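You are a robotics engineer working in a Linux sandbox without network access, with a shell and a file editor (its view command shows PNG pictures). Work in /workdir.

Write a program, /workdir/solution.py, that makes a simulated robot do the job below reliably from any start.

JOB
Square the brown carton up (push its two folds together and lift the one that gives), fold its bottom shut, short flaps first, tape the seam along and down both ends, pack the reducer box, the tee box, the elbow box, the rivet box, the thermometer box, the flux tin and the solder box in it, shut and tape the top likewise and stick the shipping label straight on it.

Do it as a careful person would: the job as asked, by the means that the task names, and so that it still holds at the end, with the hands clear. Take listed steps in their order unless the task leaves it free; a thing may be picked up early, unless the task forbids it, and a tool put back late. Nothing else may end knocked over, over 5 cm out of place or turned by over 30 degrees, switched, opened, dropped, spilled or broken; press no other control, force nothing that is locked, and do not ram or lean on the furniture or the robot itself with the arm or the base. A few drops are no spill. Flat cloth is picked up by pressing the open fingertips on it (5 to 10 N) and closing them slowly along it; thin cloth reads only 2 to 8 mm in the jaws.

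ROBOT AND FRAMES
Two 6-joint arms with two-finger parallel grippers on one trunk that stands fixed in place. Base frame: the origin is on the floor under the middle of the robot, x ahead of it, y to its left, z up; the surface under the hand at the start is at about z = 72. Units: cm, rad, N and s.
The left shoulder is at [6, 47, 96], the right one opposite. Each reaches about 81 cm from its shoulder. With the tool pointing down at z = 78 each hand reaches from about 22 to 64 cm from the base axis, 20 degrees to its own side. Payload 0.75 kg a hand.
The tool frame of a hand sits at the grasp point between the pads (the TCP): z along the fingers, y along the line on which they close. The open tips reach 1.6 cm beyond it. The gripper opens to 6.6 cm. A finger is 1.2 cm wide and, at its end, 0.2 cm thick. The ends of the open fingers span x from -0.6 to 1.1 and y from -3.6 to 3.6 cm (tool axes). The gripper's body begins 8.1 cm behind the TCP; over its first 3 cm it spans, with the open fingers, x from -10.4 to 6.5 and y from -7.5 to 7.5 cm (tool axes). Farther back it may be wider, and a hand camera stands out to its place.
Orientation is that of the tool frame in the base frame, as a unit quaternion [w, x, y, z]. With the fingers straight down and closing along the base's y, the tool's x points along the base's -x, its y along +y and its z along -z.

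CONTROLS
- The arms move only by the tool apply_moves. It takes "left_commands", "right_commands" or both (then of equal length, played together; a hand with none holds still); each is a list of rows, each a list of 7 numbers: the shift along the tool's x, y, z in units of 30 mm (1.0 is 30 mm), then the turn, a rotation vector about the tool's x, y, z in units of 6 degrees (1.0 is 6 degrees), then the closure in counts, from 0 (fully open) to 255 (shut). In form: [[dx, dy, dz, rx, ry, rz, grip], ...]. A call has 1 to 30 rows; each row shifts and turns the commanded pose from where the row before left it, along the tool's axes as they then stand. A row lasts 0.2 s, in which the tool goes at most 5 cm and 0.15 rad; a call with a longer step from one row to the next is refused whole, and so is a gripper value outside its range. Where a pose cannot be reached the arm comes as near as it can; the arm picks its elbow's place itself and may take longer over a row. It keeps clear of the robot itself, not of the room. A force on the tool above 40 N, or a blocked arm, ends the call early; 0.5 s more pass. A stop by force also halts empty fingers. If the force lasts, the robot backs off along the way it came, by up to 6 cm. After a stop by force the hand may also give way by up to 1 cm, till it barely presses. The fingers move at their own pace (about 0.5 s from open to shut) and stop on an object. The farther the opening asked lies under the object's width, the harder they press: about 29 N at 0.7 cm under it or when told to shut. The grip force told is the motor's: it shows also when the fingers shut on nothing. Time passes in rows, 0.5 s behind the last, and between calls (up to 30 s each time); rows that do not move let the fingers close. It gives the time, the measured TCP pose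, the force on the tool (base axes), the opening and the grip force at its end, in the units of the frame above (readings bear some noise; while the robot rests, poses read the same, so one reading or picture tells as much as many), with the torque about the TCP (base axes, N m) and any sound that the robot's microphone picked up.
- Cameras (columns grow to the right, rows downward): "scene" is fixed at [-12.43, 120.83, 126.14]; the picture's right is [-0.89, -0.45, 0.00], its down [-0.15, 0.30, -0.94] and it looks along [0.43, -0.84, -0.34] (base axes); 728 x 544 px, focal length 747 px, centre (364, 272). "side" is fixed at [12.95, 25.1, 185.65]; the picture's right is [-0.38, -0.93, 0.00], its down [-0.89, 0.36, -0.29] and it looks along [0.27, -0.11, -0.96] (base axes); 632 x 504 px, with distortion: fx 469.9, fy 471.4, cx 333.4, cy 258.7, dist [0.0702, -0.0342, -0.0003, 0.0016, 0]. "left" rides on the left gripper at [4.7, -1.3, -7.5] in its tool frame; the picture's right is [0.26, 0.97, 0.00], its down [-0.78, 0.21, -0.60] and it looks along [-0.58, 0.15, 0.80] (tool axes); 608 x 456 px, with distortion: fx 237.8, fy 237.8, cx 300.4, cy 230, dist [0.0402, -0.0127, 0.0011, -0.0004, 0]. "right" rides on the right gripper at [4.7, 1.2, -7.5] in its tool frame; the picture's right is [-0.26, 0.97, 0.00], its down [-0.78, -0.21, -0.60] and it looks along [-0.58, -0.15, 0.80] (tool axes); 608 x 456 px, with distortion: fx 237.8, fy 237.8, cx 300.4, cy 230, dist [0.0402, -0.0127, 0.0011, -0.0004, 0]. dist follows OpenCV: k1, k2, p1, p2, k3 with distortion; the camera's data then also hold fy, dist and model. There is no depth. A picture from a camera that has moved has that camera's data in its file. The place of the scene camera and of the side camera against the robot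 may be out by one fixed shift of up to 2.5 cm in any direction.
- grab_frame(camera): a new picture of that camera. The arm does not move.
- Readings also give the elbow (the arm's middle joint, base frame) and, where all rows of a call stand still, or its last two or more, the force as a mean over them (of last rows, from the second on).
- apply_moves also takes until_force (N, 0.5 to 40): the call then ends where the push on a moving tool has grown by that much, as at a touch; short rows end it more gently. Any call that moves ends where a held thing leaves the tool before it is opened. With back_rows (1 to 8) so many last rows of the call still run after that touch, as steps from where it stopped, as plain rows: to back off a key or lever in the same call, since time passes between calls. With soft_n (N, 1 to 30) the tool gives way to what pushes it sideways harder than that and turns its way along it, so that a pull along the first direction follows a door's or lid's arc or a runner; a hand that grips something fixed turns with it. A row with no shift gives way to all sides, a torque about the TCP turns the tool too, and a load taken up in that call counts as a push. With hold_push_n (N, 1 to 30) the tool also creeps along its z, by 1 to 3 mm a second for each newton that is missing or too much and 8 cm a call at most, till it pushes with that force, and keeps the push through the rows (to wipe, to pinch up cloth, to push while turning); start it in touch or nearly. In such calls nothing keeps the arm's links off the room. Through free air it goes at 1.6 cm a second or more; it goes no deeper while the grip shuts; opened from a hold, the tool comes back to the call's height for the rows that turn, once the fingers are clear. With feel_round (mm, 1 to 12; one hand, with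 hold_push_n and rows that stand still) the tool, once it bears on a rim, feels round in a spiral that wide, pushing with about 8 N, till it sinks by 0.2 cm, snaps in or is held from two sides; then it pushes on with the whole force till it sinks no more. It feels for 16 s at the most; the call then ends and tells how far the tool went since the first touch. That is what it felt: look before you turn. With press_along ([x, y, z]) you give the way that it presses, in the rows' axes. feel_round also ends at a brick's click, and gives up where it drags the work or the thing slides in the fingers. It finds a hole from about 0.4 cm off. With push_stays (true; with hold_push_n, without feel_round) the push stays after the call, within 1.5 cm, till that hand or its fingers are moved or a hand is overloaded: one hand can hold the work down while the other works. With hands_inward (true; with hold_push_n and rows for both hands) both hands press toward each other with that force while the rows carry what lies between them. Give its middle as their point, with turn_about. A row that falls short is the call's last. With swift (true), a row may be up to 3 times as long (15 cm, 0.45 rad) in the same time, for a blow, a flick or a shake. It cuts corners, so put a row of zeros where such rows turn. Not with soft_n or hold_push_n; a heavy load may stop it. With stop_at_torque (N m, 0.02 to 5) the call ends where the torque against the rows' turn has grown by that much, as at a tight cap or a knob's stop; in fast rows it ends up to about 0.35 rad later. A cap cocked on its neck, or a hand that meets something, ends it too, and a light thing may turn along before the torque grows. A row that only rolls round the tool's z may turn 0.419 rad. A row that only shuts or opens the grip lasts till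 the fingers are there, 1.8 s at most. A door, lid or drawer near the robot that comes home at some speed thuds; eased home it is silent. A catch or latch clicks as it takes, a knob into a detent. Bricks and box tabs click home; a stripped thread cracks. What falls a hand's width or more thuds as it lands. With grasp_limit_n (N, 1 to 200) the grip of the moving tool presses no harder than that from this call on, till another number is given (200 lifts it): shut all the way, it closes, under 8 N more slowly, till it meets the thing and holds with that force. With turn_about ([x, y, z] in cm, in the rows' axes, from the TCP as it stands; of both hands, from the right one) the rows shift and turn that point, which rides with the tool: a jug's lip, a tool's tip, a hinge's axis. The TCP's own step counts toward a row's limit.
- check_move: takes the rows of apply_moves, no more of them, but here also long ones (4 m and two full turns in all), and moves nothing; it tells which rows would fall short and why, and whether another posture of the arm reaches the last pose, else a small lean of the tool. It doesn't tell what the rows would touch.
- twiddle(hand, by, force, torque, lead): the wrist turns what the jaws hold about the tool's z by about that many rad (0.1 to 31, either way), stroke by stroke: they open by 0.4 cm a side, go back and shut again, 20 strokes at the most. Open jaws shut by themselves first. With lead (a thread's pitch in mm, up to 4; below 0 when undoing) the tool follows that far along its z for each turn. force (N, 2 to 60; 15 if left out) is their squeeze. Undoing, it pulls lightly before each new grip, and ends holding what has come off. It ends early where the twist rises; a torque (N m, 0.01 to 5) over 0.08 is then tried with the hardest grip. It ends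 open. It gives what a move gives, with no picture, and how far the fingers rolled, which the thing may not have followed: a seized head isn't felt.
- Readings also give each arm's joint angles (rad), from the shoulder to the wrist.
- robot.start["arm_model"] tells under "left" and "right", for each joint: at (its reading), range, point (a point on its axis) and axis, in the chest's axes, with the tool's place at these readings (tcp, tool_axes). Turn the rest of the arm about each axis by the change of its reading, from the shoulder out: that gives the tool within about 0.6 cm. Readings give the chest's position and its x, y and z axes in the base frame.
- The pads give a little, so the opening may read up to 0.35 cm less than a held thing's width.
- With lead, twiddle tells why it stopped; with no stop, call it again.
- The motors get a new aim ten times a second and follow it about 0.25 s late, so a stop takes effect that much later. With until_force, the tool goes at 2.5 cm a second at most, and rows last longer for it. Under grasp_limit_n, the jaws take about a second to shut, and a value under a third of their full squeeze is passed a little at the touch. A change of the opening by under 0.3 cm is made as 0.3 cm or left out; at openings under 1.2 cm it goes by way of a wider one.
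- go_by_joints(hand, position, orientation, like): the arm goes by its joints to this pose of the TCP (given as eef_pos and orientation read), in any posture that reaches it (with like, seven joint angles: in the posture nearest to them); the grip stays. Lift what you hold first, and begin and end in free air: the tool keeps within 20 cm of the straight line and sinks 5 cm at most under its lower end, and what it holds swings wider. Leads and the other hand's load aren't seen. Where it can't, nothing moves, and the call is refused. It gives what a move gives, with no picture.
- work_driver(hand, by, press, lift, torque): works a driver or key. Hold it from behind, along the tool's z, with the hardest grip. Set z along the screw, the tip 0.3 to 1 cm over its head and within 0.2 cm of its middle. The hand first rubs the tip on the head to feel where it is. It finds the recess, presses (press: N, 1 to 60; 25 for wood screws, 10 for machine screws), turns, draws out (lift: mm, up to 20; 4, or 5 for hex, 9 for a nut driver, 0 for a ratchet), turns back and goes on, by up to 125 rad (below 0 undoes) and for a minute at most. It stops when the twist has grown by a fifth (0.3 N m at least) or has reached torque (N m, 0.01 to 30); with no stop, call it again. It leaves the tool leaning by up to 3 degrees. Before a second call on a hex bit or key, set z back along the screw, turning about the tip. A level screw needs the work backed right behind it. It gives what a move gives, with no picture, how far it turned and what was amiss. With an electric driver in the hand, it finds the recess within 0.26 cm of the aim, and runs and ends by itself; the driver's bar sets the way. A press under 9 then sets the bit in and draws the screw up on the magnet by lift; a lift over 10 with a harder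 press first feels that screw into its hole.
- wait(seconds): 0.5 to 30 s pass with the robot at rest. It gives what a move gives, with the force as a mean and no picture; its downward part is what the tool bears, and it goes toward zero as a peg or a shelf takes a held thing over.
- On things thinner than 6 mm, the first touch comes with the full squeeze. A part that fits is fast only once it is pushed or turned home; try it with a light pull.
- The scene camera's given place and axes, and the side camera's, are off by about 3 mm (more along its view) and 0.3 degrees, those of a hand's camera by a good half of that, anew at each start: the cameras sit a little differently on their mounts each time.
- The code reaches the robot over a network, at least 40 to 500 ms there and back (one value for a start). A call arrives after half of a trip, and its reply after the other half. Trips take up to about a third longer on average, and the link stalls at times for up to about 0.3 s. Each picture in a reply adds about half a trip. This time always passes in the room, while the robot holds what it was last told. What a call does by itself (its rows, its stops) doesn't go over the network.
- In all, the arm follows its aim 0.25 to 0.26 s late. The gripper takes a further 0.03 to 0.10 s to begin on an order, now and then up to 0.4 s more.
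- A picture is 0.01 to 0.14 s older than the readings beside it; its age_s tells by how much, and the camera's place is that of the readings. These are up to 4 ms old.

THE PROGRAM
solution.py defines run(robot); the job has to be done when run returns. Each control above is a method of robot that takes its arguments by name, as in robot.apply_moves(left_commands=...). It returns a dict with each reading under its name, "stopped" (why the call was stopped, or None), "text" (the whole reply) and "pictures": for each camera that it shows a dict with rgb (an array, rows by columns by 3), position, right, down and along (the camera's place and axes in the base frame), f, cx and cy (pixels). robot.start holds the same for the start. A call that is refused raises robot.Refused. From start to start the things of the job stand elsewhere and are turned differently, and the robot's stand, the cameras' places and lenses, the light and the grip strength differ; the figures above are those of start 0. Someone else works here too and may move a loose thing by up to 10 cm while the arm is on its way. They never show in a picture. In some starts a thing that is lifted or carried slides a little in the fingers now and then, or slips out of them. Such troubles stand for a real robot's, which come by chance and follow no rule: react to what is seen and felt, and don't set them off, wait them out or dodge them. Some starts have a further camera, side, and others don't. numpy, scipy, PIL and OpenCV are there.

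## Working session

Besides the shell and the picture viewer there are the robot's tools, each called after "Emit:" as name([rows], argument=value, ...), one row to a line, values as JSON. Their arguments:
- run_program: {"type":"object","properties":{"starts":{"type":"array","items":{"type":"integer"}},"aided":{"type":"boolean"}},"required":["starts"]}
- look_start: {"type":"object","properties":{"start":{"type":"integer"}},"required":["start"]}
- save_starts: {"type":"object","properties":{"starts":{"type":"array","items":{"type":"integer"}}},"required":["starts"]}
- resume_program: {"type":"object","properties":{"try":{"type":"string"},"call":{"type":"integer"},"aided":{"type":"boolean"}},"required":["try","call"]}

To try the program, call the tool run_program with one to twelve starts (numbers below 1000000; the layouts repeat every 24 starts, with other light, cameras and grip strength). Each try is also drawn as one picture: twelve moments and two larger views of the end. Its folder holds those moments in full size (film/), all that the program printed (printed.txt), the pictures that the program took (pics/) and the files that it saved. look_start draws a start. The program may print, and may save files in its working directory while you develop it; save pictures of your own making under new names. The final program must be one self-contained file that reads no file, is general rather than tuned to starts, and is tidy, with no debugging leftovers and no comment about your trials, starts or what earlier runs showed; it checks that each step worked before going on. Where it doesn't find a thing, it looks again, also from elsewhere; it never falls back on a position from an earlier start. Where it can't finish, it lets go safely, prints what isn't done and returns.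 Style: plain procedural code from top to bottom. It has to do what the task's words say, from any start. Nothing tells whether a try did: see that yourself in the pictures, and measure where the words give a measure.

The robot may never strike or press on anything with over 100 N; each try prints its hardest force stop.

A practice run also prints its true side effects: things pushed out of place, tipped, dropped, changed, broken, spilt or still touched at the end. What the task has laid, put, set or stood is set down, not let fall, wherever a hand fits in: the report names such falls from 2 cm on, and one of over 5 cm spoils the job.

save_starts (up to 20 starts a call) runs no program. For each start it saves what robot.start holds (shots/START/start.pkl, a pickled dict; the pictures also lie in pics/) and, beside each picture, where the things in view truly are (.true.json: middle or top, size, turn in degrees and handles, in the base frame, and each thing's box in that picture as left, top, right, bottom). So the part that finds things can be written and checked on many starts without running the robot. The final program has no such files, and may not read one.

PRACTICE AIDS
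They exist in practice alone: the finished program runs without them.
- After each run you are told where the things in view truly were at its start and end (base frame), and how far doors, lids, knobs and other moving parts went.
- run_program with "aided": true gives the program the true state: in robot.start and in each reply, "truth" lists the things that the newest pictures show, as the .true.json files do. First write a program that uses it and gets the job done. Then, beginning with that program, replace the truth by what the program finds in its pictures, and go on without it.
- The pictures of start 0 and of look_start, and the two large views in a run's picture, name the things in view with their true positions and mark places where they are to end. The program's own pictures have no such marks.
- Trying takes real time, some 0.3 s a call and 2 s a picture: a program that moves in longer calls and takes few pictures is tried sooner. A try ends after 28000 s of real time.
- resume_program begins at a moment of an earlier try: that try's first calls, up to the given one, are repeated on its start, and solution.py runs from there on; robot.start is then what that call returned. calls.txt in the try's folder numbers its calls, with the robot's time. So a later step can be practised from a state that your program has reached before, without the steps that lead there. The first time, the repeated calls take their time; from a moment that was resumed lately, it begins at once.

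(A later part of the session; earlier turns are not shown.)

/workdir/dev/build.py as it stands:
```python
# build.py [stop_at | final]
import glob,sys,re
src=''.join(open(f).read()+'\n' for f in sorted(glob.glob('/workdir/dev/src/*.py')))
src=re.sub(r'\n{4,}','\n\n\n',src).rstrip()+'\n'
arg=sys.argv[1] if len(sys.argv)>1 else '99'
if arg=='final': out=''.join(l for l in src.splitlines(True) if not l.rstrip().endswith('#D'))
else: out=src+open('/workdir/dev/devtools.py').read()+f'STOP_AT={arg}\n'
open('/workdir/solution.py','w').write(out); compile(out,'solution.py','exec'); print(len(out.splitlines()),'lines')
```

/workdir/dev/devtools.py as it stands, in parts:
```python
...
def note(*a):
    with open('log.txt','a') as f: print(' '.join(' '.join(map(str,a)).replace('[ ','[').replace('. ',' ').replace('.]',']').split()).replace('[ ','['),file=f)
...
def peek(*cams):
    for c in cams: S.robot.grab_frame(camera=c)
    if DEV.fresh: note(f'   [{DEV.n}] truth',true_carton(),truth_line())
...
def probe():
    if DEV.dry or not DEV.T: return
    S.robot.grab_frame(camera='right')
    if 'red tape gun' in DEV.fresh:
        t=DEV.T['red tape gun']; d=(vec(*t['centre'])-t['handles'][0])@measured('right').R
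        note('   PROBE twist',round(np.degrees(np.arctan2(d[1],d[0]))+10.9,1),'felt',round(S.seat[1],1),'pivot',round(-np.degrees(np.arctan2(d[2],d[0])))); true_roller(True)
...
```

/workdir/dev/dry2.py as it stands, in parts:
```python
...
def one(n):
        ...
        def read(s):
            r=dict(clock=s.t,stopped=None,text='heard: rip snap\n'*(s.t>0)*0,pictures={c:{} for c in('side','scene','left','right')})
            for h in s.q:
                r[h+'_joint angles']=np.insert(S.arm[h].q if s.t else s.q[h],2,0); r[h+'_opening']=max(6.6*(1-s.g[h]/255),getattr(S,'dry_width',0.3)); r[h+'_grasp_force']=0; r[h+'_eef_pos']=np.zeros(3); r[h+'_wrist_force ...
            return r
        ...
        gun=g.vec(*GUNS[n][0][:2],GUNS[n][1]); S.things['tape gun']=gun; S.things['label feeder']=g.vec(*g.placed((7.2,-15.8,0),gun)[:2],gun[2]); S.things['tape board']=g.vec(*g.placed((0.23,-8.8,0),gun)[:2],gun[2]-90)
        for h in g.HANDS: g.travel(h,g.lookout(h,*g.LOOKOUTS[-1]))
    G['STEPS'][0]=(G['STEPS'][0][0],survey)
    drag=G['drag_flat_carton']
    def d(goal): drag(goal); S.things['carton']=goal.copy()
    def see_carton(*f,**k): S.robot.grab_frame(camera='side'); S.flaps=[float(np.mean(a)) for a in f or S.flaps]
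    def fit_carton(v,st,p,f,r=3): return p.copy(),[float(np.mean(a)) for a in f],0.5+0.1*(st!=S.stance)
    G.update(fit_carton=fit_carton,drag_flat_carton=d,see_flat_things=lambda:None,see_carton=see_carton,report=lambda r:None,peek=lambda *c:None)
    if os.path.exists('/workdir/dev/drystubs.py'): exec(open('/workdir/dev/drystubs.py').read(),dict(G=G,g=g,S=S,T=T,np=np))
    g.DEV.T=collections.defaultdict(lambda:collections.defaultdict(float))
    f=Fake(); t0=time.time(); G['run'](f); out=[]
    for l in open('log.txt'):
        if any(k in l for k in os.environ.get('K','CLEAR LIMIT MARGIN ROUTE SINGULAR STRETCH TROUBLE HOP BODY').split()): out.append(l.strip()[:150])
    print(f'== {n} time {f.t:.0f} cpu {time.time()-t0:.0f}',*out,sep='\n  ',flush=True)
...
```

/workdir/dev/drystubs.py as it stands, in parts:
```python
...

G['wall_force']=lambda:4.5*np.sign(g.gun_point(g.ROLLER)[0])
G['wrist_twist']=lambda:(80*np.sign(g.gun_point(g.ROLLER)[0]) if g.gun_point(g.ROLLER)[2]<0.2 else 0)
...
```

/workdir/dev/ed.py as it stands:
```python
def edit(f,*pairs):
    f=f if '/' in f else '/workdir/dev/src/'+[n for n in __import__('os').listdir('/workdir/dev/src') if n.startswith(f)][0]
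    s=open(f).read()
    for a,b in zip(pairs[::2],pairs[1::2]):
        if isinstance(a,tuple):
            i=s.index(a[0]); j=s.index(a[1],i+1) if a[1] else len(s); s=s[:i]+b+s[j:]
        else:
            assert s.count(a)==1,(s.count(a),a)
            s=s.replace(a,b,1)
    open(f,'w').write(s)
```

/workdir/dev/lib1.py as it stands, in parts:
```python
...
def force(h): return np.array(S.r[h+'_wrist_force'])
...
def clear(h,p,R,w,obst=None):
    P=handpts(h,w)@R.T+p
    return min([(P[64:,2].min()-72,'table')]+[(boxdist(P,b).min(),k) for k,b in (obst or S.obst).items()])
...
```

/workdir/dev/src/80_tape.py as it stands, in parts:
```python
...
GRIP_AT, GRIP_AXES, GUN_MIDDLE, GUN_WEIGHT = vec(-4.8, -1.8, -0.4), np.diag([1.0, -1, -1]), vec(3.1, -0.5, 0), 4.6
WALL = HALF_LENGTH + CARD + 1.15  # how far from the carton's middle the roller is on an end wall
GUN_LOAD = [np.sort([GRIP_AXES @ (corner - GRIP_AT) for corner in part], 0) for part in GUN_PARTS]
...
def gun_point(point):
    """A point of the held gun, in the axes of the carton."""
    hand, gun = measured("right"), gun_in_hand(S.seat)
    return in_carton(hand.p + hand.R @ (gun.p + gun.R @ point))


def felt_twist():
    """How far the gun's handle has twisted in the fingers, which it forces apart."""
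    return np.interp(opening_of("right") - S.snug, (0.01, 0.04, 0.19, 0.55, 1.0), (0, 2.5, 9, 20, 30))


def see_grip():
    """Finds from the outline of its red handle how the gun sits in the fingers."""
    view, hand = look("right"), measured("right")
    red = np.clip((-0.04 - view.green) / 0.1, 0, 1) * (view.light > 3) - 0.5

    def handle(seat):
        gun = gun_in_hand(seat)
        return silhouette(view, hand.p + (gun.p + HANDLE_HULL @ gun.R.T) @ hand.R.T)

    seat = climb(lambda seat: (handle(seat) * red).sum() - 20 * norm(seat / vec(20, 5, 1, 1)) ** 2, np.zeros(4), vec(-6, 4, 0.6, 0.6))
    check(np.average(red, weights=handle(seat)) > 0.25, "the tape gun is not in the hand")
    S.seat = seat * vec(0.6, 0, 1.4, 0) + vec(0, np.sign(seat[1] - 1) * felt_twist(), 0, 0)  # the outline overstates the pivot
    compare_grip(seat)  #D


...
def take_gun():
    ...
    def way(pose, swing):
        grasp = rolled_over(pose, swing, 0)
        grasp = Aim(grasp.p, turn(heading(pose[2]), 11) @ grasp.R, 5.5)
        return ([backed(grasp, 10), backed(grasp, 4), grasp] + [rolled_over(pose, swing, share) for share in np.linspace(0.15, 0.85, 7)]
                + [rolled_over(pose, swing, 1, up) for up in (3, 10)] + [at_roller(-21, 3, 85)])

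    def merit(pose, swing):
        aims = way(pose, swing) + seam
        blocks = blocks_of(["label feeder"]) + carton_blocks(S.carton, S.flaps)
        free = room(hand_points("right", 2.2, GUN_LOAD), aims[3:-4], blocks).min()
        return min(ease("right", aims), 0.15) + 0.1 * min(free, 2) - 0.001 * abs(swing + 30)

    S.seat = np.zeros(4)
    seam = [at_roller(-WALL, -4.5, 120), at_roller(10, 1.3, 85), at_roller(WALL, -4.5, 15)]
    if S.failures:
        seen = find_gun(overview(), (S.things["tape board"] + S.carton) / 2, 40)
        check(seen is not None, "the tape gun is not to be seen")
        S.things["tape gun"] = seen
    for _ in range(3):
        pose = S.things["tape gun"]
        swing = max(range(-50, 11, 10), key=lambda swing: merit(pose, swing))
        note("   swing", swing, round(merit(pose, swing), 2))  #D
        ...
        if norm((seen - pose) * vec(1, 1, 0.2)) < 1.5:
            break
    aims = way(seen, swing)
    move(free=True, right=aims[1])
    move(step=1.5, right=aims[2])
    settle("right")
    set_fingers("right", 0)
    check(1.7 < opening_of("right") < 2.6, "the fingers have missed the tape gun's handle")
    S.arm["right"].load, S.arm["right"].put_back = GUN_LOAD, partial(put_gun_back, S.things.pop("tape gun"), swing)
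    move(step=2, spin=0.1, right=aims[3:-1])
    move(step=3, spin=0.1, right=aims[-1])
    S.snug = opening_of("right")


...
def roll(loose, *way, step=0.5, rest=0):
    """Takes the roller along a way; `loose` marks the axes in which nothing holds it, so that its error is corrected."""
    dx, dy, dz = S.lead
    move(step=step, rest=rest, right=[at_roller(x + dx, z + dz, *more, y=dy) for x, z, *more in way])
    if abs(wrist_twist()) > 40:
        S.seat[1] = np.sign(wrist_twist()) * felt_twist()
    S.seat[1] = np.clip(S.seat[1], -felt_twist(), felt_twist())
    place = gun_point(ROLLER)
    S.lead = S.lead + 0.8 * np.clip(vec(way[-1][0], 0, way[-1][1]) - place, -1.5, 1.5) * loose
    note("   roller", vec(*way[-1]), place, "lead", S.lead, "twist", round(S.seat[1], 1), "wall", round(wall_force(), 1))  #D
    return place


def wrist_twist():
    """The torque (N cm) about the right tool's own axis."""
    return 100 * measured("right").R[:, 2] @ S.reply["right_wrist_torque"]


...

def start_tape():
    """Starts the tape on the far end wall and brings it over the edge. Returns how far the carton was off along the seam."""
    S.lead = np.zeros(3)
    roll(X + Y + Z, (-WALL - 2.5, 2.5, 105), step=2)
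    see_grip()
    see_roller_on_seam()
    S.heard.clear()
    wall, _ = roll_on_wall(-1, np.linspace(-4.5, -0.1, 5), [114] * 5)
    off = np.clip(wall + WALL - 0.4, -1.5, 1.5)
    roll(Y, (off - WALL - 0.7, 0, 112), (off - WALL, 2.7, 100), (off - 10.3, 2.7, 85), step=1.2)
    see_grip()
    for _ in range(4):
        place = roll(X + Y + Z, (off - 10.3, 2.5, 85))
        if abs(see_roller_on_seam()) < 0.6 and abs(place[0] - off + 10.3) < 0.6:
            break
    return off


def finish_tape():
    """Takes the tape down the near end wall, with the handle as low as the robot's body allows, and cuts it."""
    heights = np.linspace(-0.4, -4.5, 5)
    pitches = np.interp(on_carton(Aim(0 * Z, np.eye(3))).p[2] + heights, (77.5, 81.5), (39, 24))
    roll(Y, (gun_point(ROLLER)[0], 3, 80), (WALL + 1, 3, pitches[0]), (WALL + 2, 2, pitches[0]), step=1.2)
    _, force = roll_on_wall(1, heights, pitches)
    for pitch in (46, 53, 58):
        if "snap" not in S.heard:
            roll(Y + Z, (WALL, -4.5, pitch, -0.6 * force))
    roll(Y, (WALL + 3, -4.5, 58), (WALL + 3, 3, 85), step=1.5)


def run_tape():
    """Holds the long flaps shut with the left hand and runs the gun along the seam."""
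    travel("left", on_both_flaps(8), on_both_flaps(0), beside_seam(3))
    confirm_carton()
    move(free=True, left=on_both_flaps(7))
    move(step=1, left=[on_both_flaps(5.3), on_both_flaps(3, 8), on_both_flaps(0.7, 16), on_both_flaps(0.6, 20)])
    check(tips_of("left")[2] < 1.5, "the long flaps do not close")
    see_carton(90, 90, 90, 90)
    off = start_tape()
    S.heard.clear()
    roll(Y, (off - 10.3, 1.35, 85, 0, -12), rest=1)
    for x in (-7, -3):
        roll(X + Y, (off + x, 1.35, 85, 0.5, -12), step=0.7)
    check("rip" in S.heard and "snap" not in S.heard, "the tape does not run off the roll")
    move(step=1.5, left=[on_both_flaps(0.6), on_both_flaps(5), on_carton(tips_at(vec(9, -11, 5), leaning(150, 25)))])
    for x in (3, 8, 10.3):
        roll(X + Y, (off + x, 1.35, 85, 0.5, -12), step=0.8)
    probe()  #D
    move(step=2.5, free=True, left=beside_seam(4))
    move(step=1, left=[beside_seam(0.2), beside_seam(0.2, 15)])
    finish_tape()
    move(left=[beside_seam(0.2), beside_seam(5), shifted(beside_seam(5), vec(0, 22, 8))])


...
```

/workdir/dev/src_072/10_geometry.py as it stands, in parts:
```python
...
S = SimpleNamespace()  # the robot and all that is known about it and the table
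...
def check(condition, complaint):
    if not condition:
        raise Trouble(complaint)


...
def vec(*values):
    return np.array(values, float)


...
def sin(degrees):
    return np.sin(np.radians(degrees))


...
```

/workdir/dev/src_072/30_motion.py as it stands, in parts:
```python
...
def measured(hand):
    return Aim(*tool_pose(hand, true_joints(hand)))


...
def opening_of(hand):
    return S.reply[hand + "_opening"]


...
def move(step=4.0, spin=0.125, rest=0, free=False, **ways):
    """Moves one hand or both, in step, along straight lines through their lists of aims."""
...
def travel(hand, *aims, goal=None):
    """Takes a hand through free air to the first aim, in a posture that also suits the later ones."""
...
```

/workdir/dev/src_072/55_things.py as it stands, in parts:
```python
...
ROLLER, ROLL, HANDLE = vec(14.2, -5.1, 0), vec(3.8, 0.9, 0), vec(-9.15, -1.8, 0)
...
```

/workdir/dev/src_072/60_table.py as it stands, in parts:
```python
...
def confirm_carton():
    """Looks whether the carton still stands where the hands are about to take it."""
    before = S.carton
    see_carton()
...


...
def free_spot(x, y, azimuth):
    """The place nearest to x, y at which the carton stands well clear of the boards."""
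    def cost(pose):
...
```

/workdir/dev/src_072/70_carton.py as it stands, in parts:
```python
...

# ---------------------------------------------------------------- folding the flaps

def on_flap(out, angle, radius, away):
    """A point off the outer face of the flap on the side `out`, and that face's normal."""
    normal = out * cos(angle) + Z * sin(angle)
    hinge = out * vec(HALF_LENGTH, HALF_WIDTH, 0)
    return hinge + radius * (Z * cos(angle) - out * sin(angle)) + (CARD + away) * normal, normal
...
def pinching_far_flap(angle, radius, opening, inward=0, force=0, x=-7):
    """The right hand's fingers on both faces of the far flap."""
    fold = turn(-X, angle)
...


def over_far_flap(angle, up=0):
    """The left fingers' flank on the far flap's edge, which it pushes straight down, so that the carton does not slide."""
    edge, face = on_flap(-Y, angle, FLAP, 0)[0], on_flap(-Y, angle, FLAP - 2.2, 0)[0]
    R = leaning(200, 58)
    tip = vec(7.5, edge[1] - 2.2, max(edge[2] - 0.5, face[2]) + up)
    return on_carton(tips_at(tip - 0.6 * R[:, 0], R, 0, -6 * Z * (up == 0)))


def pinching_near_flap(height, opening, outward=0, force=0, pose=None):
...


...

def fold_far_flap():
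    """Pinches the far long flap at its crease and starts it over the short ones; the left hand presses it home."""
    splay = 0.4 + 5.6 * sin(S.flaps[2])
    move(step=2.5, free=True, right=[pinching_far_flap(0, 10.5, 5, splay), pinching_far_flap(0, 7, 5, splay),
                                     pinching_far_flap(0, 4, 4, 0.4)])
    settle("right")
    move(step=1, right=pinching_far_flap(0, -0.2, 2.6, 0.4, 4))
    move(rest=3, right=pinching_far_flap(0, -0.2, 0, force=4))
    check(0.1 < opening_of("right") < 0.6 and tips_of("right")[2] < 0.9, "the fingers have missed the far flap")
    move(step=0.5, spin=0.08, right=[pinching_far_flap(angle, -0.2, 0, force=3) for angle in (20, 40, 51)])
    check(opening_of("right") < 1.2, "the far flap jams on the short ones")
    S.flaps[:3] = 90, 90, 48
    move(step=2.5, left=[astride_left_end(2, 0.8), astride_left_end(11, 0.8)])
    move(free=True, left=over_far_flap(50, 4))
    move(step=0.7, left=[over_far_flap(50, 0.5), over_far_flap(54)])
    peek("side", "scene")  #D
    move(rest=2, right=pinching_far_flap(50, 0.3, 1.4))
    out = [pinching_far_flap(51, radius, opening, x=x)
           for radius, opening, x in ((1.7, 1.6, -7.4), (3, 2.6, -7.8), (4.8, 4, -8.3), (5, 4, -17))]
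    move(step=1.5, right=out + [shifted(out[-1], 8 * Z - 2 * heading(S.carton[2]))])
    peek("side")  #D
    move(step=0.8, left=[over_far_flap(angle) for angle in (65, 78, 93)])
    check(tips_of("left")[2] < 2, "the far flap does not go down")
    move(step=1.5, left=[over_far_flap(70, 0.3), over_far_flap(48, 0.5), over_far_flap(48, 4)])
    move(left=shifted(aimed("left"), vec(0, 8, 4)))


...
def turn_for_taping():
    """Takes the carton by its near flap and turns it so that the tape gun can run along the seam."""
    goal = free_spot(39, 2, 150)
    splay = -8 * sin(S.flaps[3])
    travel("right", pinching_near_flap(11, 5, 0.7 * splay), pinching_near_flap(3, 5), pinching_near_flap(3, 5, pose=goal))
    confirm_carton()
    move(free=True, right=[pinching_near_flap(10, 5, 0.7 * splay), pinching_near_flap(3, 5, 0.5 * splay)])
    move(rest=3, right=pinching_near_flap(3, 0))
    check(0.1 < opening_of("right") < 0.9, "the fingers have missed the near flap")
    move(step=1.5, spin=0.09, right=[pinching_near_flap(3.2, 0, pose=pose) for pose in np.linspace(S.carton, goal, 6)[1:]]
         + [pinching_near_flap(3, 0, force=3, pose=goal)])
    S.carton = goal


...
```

```bash
cd /workdir/dev; cat > /tmp/e.py <<'EOF'
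exec(open('ed.py').read())
edit('80',
('def felt_twist','def see_grip'),
'''def feel_twist():
    """Tells how far the gun's handle has twisted in the fingers from how far it has forced them apart."""
    S.seat[1] = S.last_wall * np.interp(opening_of("right") - S.snug, (0.01, 0.04, 0.19, 0.55, 1.0), (0, 3, 9, 20, 30))


''',
'''    S.seat = seat * vec(0.6, 0, 1.4, 0) + vec(0, np.sign(seat[1] - 1) * felt_twist(), 0, 0)  # the outline overstates the pivot
''','''    S.seat = seat * vec(0.6, 0, 1.4, 0)  # the outline overstates the pivot and understates the slide
    feel_twist()
''',
'    S.seat = np.zeros(4)\n','    S.seat, S.last_wall = np.zeros(4), -1\n',
'''    move(step=3, spin=0.1, right=aims[-1])
    S.snug = opening_of("right")
''','''    move(step=3, spin=0.1, right=aims[-1])
    S.snug = min(S.snug, opening_of("right"))
''',
'''    S.arm["right"].load, S.arm["right"].put_back = GUN_LOAD''','''    S.snug = opening_of("right")
    S.arm["right"].load, S.arm["right"].put_back = GUN_LOAD''',
('    if abs(wrist_twist()) > 40','def start_tape'),
'''    S.lead = S.lead + 0.8 * np.clip(vec(way[-1][0], 0, way[-1][1]) - gun_point(ROLLER), -1.5, 1.5) * loose
    feel_twist()
    note("   roller", vec(*way[-1]), gun_point(ROLLER), "lead", S.lead, "twist", round(S.seat[1], 1), "wall", round(wall_force(), 1))  #D
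    return gun_point(ROLLER)


def wall_force():
    """The force along the seam on the roller, from the wrist's torque that the gun's weight does not account for."""
    grip, torque = gun_point(GRIP_AT), 100 * measured("right").R[:, 2] @ S.reply["right_wrist_torque"]
    return (torque - GUN_WEIGHT * (grip - gun_point(GUN_MIDDLE))[0]) / (grip - gun_point(ROLLER))[2]


def roll_on_wall(side, heights, pitches):
    """Rolls the tape onto the far (-1) or near (1) end wall with a steady force. Returns where the wall was felt."""
    roll(X + Y + Z, (side * (WALL + 2), heights[0], pitches[0]), step=1.5)
    S.last_wall, push, felt = side, 3 - side, []
    S.heard.clear()
    for z, pitch in zip(heights, pitches):
        for _ in range(10):
            place = roll(Y + Z, (side * WALL, z, pitch, -side * push), rest=1)
            lacking = 5.2 - side * wall_force()
            push += np.clip(lacking, -2, 2.5)
            check(side * place[0] > WALL - 3 and abs(S.seat[1]) < 28, "the roller finds no hold on the end wall")
            felt += [place[0]] * int(lacking < 2.5)
            if lacking < 0.6 and abs(place[2] - z) < 0.6:
                break
        probe()  #D
    check(felt and "rip" in S.heard, "the tape does not take on the end wall")
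    return np.mean(felt)


''',
('    S.heard.clear()\n    wall, _ =','    see_grip()\n    for _ in range(4)'),
'''    off = np.clip(roll_on_wall(-1, np.linspace(-4.3, -1.3, 4), [114] * 4) + WALL, -1.5, 1.5)
    S.seat[1] = 0
    roll(Y, (off - WALL - 0.7, -1.3, 112))
    roll(Y, (off - WALL - 0.5, 2, 105), (off - 10.3, 2.5, 85), step=1.2)
''',
'np.linspace(-0.4, -4.5, 5)','np.linspace(-1.3, -4.3, 4)',
('    _, force = roll_on_wall','def run_tape'),
'''    roll_on_wall(1, heights, pitches)
    S.heard.clear()
    for pitch in (46, 53, 58):
        if "snap" not in S.heard:
            roll(Y + Z, (WALL, -4.5, pitch, -2))
    roll(Y, (WALL + 3, -4.5, 55), (WALL + 3, 3.5, 55), (WALL + 3, 3.5, 85), step=1.5)


''')
edit('70',
('def fold_far_flap','    splay = 0.4'),
'''def hold_near_flap():
    """Pinches the near long flap with the right hand, which then holds the carton."""
    splay = -8 * sin(S.flaps[3])
    travel("right", pinching_near_flap(11, 5, 0.7 * splay), pinching_near_flap(3, 5), pinching_near_flap(3, 5, pose=free_spot(*FOR_TAPING)))
    confirm_carton()
    move(free=True, right=[pinching_near_flap(10, 5, 0.7 * splay), pinching_near_flap(3, 5, 0.5 * splay)])
    move(rest=3, right=pinching_near_flap(3, 0))
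    check(0.1 < opening_of("right") < 0.9, "the fingers have missed the near flap")


def fold_far_flap():
    """Pinches the far long flap at its crease and starts it over the short ones; the left hand presses it home."""
''',
'''    peek("side", "scene")  #D
    move(rest=2, right=pinching_far_flap(50''','''    move(rest=2, right=pinching_far_flap(50''',
'''    peek("side")  #D
    move(step=0.8, left=[over_far_flap(angle) for angle in (65, 78, 93)])
''','''    S.flaps[2] = 54
    hold_near_flap()
    move(step=0.8, left=[over_far_flap(65), over_far_flap(78, force=8), over_far_flap(92, force=13)])
''',
'def over_far_flap(angle, up=0):','def over_far_flap(angle, up=0, force=6):',
'0, -6 * Z * (up == 0)))','0, -force * Z * (up == 0)))',
('    goal = free_spot(39, 2, 150)','    move(step=1.5, spin=0.09, right=[pinching_near_flap(3.2'),
'''    goal = free_spot(*FOR_TAPING)
    if opening_of("right") > 0.9:
        hold_near_flap()
''',
'''# ---------------------------------------------------------------- folding the flaps

''','''# ---------------------------------------------------------------- folding the flaps

FOR_TAPING = 39, 2, 150  # the carton's pose in which the gun reaches both ends of the seam


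''')
s=open('/workdir/dev/drystubs.py').read()
s=s[:s.index("G['wall_force']")]+'''G['wall_force']=lambda:5.2*np.sign(g.gun_point(g.ROLLER)[0])
def _ft(): S.seat[1]=S.last_wall*float(os.environ.get('TW',17))*(g.gun_point(g.ROLLER)[2]<0.2)
G['feel_twist']=_ft
'''
open('/workdir/dev/drystubs.py','w').write(s)
EOF
python3 /tmp/e.py; python3 build.py; OMP_NUM_THREADS=1 python3 dry2.py 0 5 11 > /tmp/a.txt 2>&1 & OMP_NUM_THREADS=1 python3 dry2.py 2 16 15 > /tmp/b.txt 2>&1; wait; cat /tmp/a.txt /tmp/b.txt | grep -v HOP | head -60;  python3 build.py 6
```

```text
2353 lines
The label lies 0 degrees off the carton's edges.
The carton is packed, taped and labelled.
== 0 time 839 cpu 12
  CLEAR carry_round:1450 left fixed 0.0
  CLEAR carry_round:1451 left fixed 0.0
The label lies 0 degrees off the carton's edges.
The carton is packed, taped and labelled.
== 5 time 853 cpu 12
  CLEAR carry_round:1450 left fixed 0.0
  CLEAR carry_round:1451 left fixed 0.0
  MARGIN left 0.07 [-0.1 0.3 2.1 0.1 0.3 -0.1] [-0.1 -0 1.1 -0.6 0.1 -0.5] [1 1 2.1 0.4 1.6 2.9]
  SINGULAR pack:2057 left 0.07
  SINGULAR pack:2058 left 0.07
  BODY take_label:2113 right [21.6 -38.2 85.7] 5.3
The label lies 0 degrees off the carton's edges.
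The carton is packed, taped and labelled.
== 11 time 855 cpu 13
  CLEAR carry_round:1450 left fixed 0.0
  CLEAR carry_round:1451 left fixed 0.0
  CLEAR hover_over:2024 left fixed -0.8
  CLEAR pack:2056 left fixed -4.5
  CLEAR pack:2057 left fixed -4.9
  CLEAR pack:2058 left fixed -2.2
  CLEAR pack:2062 left fixed -1.8
  MARGIN left 0.04 [0.6 1 0.8 -0.4 1.3 -1.2] [0.6 0.5 0.2 -0.6 1.2 -1.4] [1 1.1 1.4 -0.2 1.7 -0.2]
  STRETCH hover_over:2024 left 0.23
  CLEAR hover_over:2024 left fixed -1.1
  CLEAR pack:2056 left fixed -2.2
  CLEAR pack:2057 left fixed -2.7
  CLEAR pack:2058 left fixed -1.1
  STRETCH pack:2062 left 0.23
  CLEAR pack:2062 left fixed 0.3
  CLEAR pack:2057 left order board 0.0
The label lies 0 degrees off the carton's edges.
The carton is packed, taped and labelled.
== 2 time 862 cpu 12
  CLEAR square_up:1322 left reducer box 0.2
  CLEAR square_up:1323 left reducer box 0.2
  CLEAR lift:1310 left reducer box 0.2
  CLEAR lift:1310 left reducer box 0.2
  CLEAR lift:1310 left reducer box 0.3
  STRETCH fold_near_flap:1644 right 0.23
  MARGIN right 0.11 [0.5 0.6 1.4 -2.9 -1.1 0.4] [0.1 0.3 1.3 -2.9 -1.5 -1.9] [1.6 0.9 1.8 0.8 -0.4 1.3]
  CLEAR carry_round:1450 left fixed 0.0
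  CLEAR carry_round:1451 left fixed 0.0
  MARGIN right 0.11 [0.5 0.6 1.4 -2.9 -1.1 0.4] [0.1 0.4 1.3 -2.9 -1.5 -1.8] [1.6 1 1.8 0.8 -0.7 1.2]
The label lies 0 degrees off the carton's edges.
The carton is packed, taped and labelled.
== 16 time 843 cpu 11
  CLEAR square_up:1322 left flux tin 0.2
  CLEAR square_up:1322 left order board 0.1
  CLEAR square_up:1323 left flux tin 0.2
  CLEAR square_up:1323 left order board 0.1
  CLEAR lift:1310 left flux tin 0.2
  CLEAR lift:1310 left order board 0.1
  CLEAR lift:1310 left flux tin 0.2
  CLEAR lift:1310 left order board 0.1
  CLEAR lift:1310 left flux tin 0.3
  CLEAR lift:1310 left order board 0.2
  CLEAR carry_round:1450 left fixed 0.0
2353 lines
```

Emit:
resume_program(try="072_start5", call=202, aided=true)

```text
start 5: the program ran to its end; ended at 452 s after 80 calls; force stops 0; side effects: none; picture: runs/077_start5/film.png
truly, at the start (base frame, cm): brown carton middle [33.0, 3.1, 72.2], turned -74.0 degrees; reducer box middle [39.8, 50.7, 75.2], turned 8.0 degrees; brown carton inside top [28.8, 1.8, 80.8], turned -74.0 degrees; tee box middle [50.1, 51.7, 74.8], turned 3.0 degrees; elbow box middle [40.5, 42.9, 74.6], turned 7.0 degrees; rivet box middle [50.9, 43.9, 74.5], turned 10.0 degrees; thermometer box middle [41.3, 35.2, 74.7], turned 4.0 degrees; flux tin middle [51.6, 36.2, 74.6], turned 6.0 degrees; solder box middle [42.0, 27.4, 75.0], turned 9.0 degrees; shipping label middle [49.2, -49.0, 80.7], turned -88.0 degrees; brown carton left wall middle [32.0, 6.5, 72.9], turned to 2.0 degrees (shut 90.0, open 0.0); brown carton left bottom flap middle [23.4, 3.9, 72.9], turned to 0.0 degrees (shut 90.0, open 0.0); brown carton front bottom flap middle [24.0, 0.5, 72.2], turned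 to 0.0 degrees (shut 90.0, open 0.0); brown carton left top flap middle [40.7, 9.0, 72.9], turned to 0.0 degrees (shut 90.0, open 0.0); brown carton front top flap middle [42.0, 5.8, 72.2], turned to 0.0 degrees (shut 90.0, open 0.0); brown carton back wall middle [37.8, -13.2, 73.2], turned to 178.0 degrees (shut 90.0, open 0.0)
truly, at the end (base frame, cm): brown carton middle [34.3, -5.7, 85.6], turned -30.0 degrees; reducer box middle [39.8, 50.7, 75.2], turned 8.0 degrees; brown carton inside top [38.7, 1.8, 90.1], turned -30.0 degrees; tee box middle [50.1, 51.7, 74.8], turned 3.0 degrees; elbow box middle [40.5, 42.9, 74.6], turned 7.0 degrees; rivet box middle [50.9, 43.9, 74.5], turned 10.0 degrees; thermometer box middle [41.3, 35.2, 74.7], turned 4.0 degrees; flux tin middle [51.6, 36.2, 74.6], turned 6.0 degrees; solder box middle [42.0, 27.4, 75.0], turned 9.0 degrees; shipping label middle [49.2, -49.0, 80.7], turned -88.0 degrees; brown carton right wall middle [49.5, -4.5, 85.6], turned to 87.7 degrees (shut 90.0, open 0.0); brown carton left wall middle [28.4, 7.7, 85.6], turned to 87.7 degrees (shut 90.0, open 0.0); brown carton left bottom flap middle [32.0, 5.4, 90.3], turned to 90.0 degrees (shut 90.0, open 0.0); brown carton right bottom flap middle [45.8, -2.2, 90.3], turned to 90.0 degrees (shut 90.0, open 0.0); brown carton right top flap middle [49.4, -4.4, 76.7], turned to 0.8 degrees (shut 90.0, open 0.0); brown carton left top flap middle [28.4, 7.7, 76.7], turned to -0.5 degrees (shut 90.0, open 0.0)
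truly, parts that move: brown carton left wall turns from 90 (shut) to 0 (open) degrees: 2 at the start, 2 to 87.8 on the way, 87.7 at the end; brown carton left bottom flap turns from 90 (shut) to 0 (open) degrees: 0 at the start, 0 to 90 on the way, 90 at the end; brown carton front bottom flap turns from 90 (shut) to 0 (open) degrees: 0 at the start, 0 to 90.3 on the way, 90.2 at the end; brown carton left top flap turns from 90 (shut) to 0 (open) degrees: 0 at the start, -0.5 to 0 on the way, -0.5 at the end; brown carton front top flap turns from 90 (shut) to 0 (open) degrees: 0 at the start, 0 to 1.5 on the way, 1.5 at the end; brown carton back wall turns from 90 (shut) to 0 (open) degrees: 178 at the start, 92.2 to 178 on the way, 92.3 at the end; brown carton back bottom flap turns from 90 (shut) to 0 (open) degrees: 52.9 at the start, 52.9 to 90.3 on the way, 90.3 at the end; brown carton right bottom flap turns from 90 (shut) to 0 (open) degrees: 88.9 at the start, 88.9 to 90 on the way, 90 at the end
The carton is packed, taped and labelled.
```

```bash
cd /workdir; cut -c1-170 runs/077_start5/log.txt | grep -v "^\[.*\(take_gun\|stand_back\|park\)" | grep -v "^\[.*\(roll_on_wall\).*tz[-0-9]*$" | grep -v "run_tape\|start_tape\|sight" | head -90
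```

```text
RESUMED /workdir/runs/076_start5/ck/05_202_327.6.pkl
CHECKPOINT 5 tape the bottom seam call 202 cpu 0
swing -50 0.33
found gun [41.1 -33.5 2 ] 0.78 0.58
gun err [-0.5 -0.1 0 ]
roller [-16 2.5 105 ] [-15.8 -0 2.3] lead [-0.1 0 0.2] twist -0.0 wall -0.3
[218] GRIP true centre [4.7 -1.9 -0.3] pivot -4 twist 1.4 seen centre [4.6 -1.8 -0.2] x [-3.1 1.2 -0.2 0.7] seat [-1.8 -0 -0.2 0 ]
TRUE roller [-15.8 -0.7 2.5] model [-15.9 -0.6 2.5]
roller [-15.5 -4.3 114 ] [-15.3 0.1 -4.4] lead [-0.3 -0 0.2] twist -0.0 wall -0.1
roller [-13.5 -4.3 114 4 ] [-13 0 -5.3] lead [-0.3 -0.1 1 ] twist -0.0 wall -1.9
roller [-13.5 -4.3 114 6.5] [-13.1 -0.1 -5.2] lead [-0.3 0 1.4] twist -2.0 wall -2.8
roller [-13.5 -4.3 114 8.9] [-13.2 -0.2 -5 ] lead [-0.3 0.2 1.4] twist -6.2 wall -4.5
roller [-13.5 -4.3 114 9.6] [-13.3 -0.2 -5 ] lead [-0.3 0.3 1.3] twist -10.8 wall -4.6
roller [-13.5 -4.3 114 10.2] [-13.2 -0.2 -5.1] lead [-0.3 0.4 1.4] twist -14.8 wall -6.2
roller [-13.5 -4.3 114 9.2] [-13.5 0.1 -5.1] lead [-0.3 0.4 1.6] twist -17.9 wall -6.6
roller [-13.5 -4.3 114 7.8] [-13.5 0.1 -4.6] lead [-0.3 0.3 1.7] twist -18.8 wall -5.9
PROBE twist -18.1 felt -18.8 pivot -5
TRUE roller [-13.3 -0.6 -4.9] model [-13.5 0.1 -4.6]
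[229 366] roll_on_wall:1835 r p[59.3 -10.2 103.3] d[-0.5 1.1 -1.6] a3 F[6 -2 -10] o2.69 tz-101 heard: rip
roller [-13.5 -3.3 114 7.1] [-13.5 0.1 -3.5] lead [-0.3 0.2 1.9] twist -18.8 wall -5.7
PROBE twist -18.8 felt -18.8 pivot -5
TRUE roller [-13.5 -0.3 -4.1] model [-13.5 0.1 -3.5]
[231 368] roll_on_wall:1835 r p[59.4 -10.2 104.4] d[-0.4 0.9 -1.6] a3 F[6 -2 -9] o2.69 tz-99 heard: rip
roller [-13.5 -2.3 114 6.7] [-13.6 0.1 -2.4] lead [-0.3 0.1 2 ] twist -18.8 wall -5.5
PROBE twist -18.7 felt -18.8 pivot -5
TRUE roller [-13.5 -0.6 -2.8] model [-13.6 0.1 -2.4]
[233 370] roll_on_wall:1835 r p[59.6 -10.1 105.4] d[-0.3 0.9 -1.7] a2 F[5 -2 -10] o2.69 tz-94 heard: rip
roller [-13.5 -1.3 114 6.3] [-13.5 -0 -1.3] lead [-0.3 0.1 2 ] twist -18.8 wall -5.3
PROBE twist -18.6 felt -18.8 pivot -5
TRUE roller [-13.5 -0.6 -1.7] model [-13.5 -0 -1.3]
roller [-14.1 -1.3 112 ] [-14.1 0.3 -0.5] lead [-0.3 -0.1 2 ] twist -0.0 wall 0.6
roller [-10.2 2.5 85 ] [-10.1 0.1 3.4] lead [-0.3 -0.2 2 ] twist -0.0 wall 0.2
[237] GRIP true centre [5.9 -2.3 -0.2] pivot -5 twist -0.3 seen centre [5.9 -1.8 -0.2] x [-4.1 -0.2 0.8 0.6] seat [-2.5 -0 1.1 0 ]
TRUE roller [-10.8 -0.5 2 ] model [-10.1 -0.2 2 ]
roller [-10.2 2.5 85 ] [-10.3 0.2 3.2] lead [-0.2 -0.3 1.4] twist -0.0 wall 0.3
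roller [-10.2 1.4 85 0 -12 ] [-10.4 0.3 1.3] lead [-0.2 -0.5 1.4] twist -0.0 wall 0.0
roller [-6.9 1.4 85 0.5 -12 ] [-7.5 0.1 1.2] lead [0.3 -0.6 1.4] twist -0.0 wall -0.9
roller [-2.9 1.4 85 0.5 -12 ] [-3.2 -0.1 1.2] lead [0.6 -0.5 1.4] twist -0.0 wall -0.5
roller [3.1 1.4 85 0.5 -12 ] [3.6 0.4 1.2] lead [0.2 -0.8 1.4] twist -0.0 wall -0.3
roller [8.1 1.4 85 0.5 -12 ] [8.1 -0.3 1.3] lead [0.2 -0.6 1.4] twist -0.0 wall -0.3
roller [10.4 1.4 85 0.5 -12 ] [10.7 0.1 1.3] lead [0 -0.7 1.4] twist -0.0 wall -0.2
PROBE twist -0.1 felt -0.0 pivot -5
TRUE roller [10 -0 1.4] model [10.7 0.1 1.3]
[250 402] finish_tape:1869 r p[11.4 19.2 104.8] d[-0.3 -0 -0.4] a1 F[2 -10 -3] o2.18 tz30
roller [15.5 2 24 ] [15.9 -0.6 2.8] lead [0 -0.2 1.4] twist -0.0 wall -0.5
roller [15.5 -1.3 24 ] [15.7 -0.1 -0.4] lead [-0.1 -0.1 0.7] twist -0.0 wall 0.4
roller [13.5 -1.3 24 -2 ] [14.2 0.1 -2.1] lead [-0.1 -0.2 1.3] twist 0.0 wall 2.7
roller [13.5 -1.3 24 -4.5] [14.3 -0.2 -3 ] lead [-0.1 -0 1.7] twist 5.0 wall 3.0
[254 408] roll_on_wall:1835 r p[14.1 17.6 100.7] d[0.9 -0.1 -1.3] a2 F[-4 13 -8] o2.43 tz96 heard: snap, rip
roller [13.5 -1.3 24 -6.7] [14.2 -0.1 -3.1] lead [-0.1 0 1.9] twist 10.8 wall 4.8
roller [13.5 -1.3 24 -7.1] [14.4 0.1 -3.3] lead [-0.1 -0 2.3] twist 16.6 wall 6.8
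roller [13.5 -1.3 24 -5.5] [14.7 0 -2.2] lead [-0.1 -0 2.3] twist 19.7 wall 6.7
[257 411] roll_on_wall:1835 r p[12.8 17.8 101.3] d[-0.4 0.1 -1.1] a4 F[-4 2 -8] o2.72 tz118 heard: rip
roller [13.5 -1.3 24 -4.1] [14.6 0 -1.3] lead [-0.1 -0.1 2.3] twist 19.7 wall 7.0
PROBE twist 19.7 felt 19.7 pivot -3
TRUE roller [13.7 0.1 -1.4] model [14.6 0 -1.3]
roller [13.5 -2.3 24 -2.2] [14.6 0.1 -1.1] lead [-0.1 -0.2 1.4] twist 19.7 wall 4.4
roller [13.5 -2.3 24 -3 ] [14.7 -0.1 -1.6] lead [-0.1 -0.1 0.8] twist 19.7 wall 4.3
[261 415] roll_on_wall:1835 r p[12.2 17.8 99.7] d[-1 0.1 -0.2] a2 F[-6 4 -1] o2.72 tz91 heard: rip
roller [13.5 -2.3 24 -3.9] [14.6 0 -2.3] lead [-0.1 -0.1 0.8] twist 19.7 wall 5.0
PROBE twist 19.4 felt 19.7 pivot -2
TRUE roller [13.7 0.2 -2.4] model [14.6 0 -2.3]
roller [13.5 -3.3 24 -4.2] [14.6 0 -3.2] lead [-0.1 -0.1 0.7] twist 19.7 wall 4.5
roller [13.5 -3.3 24 -4.9] [14.6 0.1 -3.4] lead [-0.1 -0.2 0.8] twist 19.7 wall 5.2
PROBE twist 19.5 felt 19.7 pivot -2
TRUE roller [13.6 0.2 -3.6] model [14.6 0.1 -3.4]
[266 419] roll_on_wall:1835 r p[12.2 17.8 97.4] d[-1 -0 -0.6] a2 F[-4 -1 -1] o2.72 tz99 heard: rip
roller [13.5 -4.3 24 -5 ] [14.5 0.1 -4.5] lead [-0.1 -0.3 1 ] twist 19.7 wall 5.7
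PROBE twist 19.7 felt 19.7 pivot -2
TRUE roller [13.7 0.3 -4.7] model [14.5 0.1 -4.5]
[268 423] finish_tape:1874 r p[17 15.4 102.2] d[-0.8 0.3 -1.3] a2 F[-3 11 -7] o2.75 tz77
roller [13.5 -4.5 46 -2 ] [14.7 -0 -5.2] lead [-0.1 -0.3 1.4] twist 20.4 wall 3.0
[269 425] finish_tape:1874 r p[18.6 14.3 103.8] d[-1 0.4 -1.5] a2 F[-2 13 -8] o2.75 tz86 heard: snap
roller [13.5 -4.5 53 -2 ] [14.8 0.2 -4.8] lead [-0.1 -0.4 1.7] twist 20.4 wall 3.5
[270 428] finish_tape:1875 r p[26.1 10.1 115.1] d[-0.2 0.3 -0.9] a1 F[2 10 -4] o2.43 tz21
roller [16.5 3.5 85 ] [13.3 -0.2 4.3] lead [-0.1 -0.2 1.7] twist 10.8 wall 0.3
[272 435] put_gun_back:1794 r p[42.7 -17.6 113.7] d[-0 0 -0.2] a1 F[-6 -3 -5] o2.27 tz15
[273] GRIP true centre [6.7 -1.5 0.2] pivot -8 twist 5.5 seen centre [6.3 -1.4 0.2] x [-10.7 4.2 1 1.4] seat [-6.4 5 1.4 0 ]
TRUE roller [-13.3 13.8 2.2] model [-13.6 13.5 2.5]
[274 438] put_gun_back:1796 r p[42.9 -26.7 91.4] d[0.1 -0 -0.2] a2 F[-5 -0 -1] o2.27 tz44
[275 443] put_gun_back:1797 r p[35.2 -35.6 76.5] d[0.1 0.3 -0 ] a1 F[2 0 1] o2.18 tz-16
[276 444] put_gun_back:1799 r p[35 -35.8 76.4] d[-0.1 0.1 -0.2] a0 F[1 0 2] o4.48 tz-2
[277 446] put_gun_back:1801 r p[33.8 -38.4 87.9] d[-0.1 0 -0.3] a0 F[-1 0 -3] o4.48
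[278 448] seam_is_taped:1904 r p[53.7 -15.7 92.3] d[-0.2 0.4 -0.3] a0 F[-12 -6 -2] o6.56
[279 451] seam_is_taped:1905 l p[24.3 19 94.8] d[0.1 -0.2 0.2] a0 F[3 -4 -1] o6.59
[280] SEEN seam_is_taped:1906 [39.4 1.2 149.4] [88 88 60 70] 0.50 moved [0.4 -0.4 1.6] err [0.4 -0.4 -0.6] z 85.6 back b=90 left b=90 left wall=88 right b=90
TAPE [[61 70 69 58 97 96 94] [71 63 56 56 43 46 48]]
CHECKPOINT 6 tip the carton onto its side call 279 cpu 5
CHECKPOINT 7 stand it on its bottom call 279 cpu 5
CHECKPOINT 8 spread the top flaps call 279 cpu 5
```

```bash
cd /workdir/dev; cat > /tmp/e.py <<'EOF'
exec(open('ed.py').read())
edit('80',
'S.last_wall, push, felt = side, 3 - side, []','S.last_wall, push, felt, twist = side, 3 - side, [], 0',
'''            if lacking < 0.6 and abs(place[2] - z) < 0.6:
''','''            yielded, twist = S.seat[1] - twist, S.seat[1]
            S.seat[1] += 0.6 * yielded * (abs(twist) < 14)  # the handle goes on twisting till it lies against the fingers
            if lacking < 0.6 and abs(place[2] - z) < 0.6:
''',
'np.linspace(-1.3, -4.3, 4)','np.linspace(-1, -4.3, 4)')
EOF
python3 /tmp/e.py; python3 build.py
```

```text
2355 lines
```

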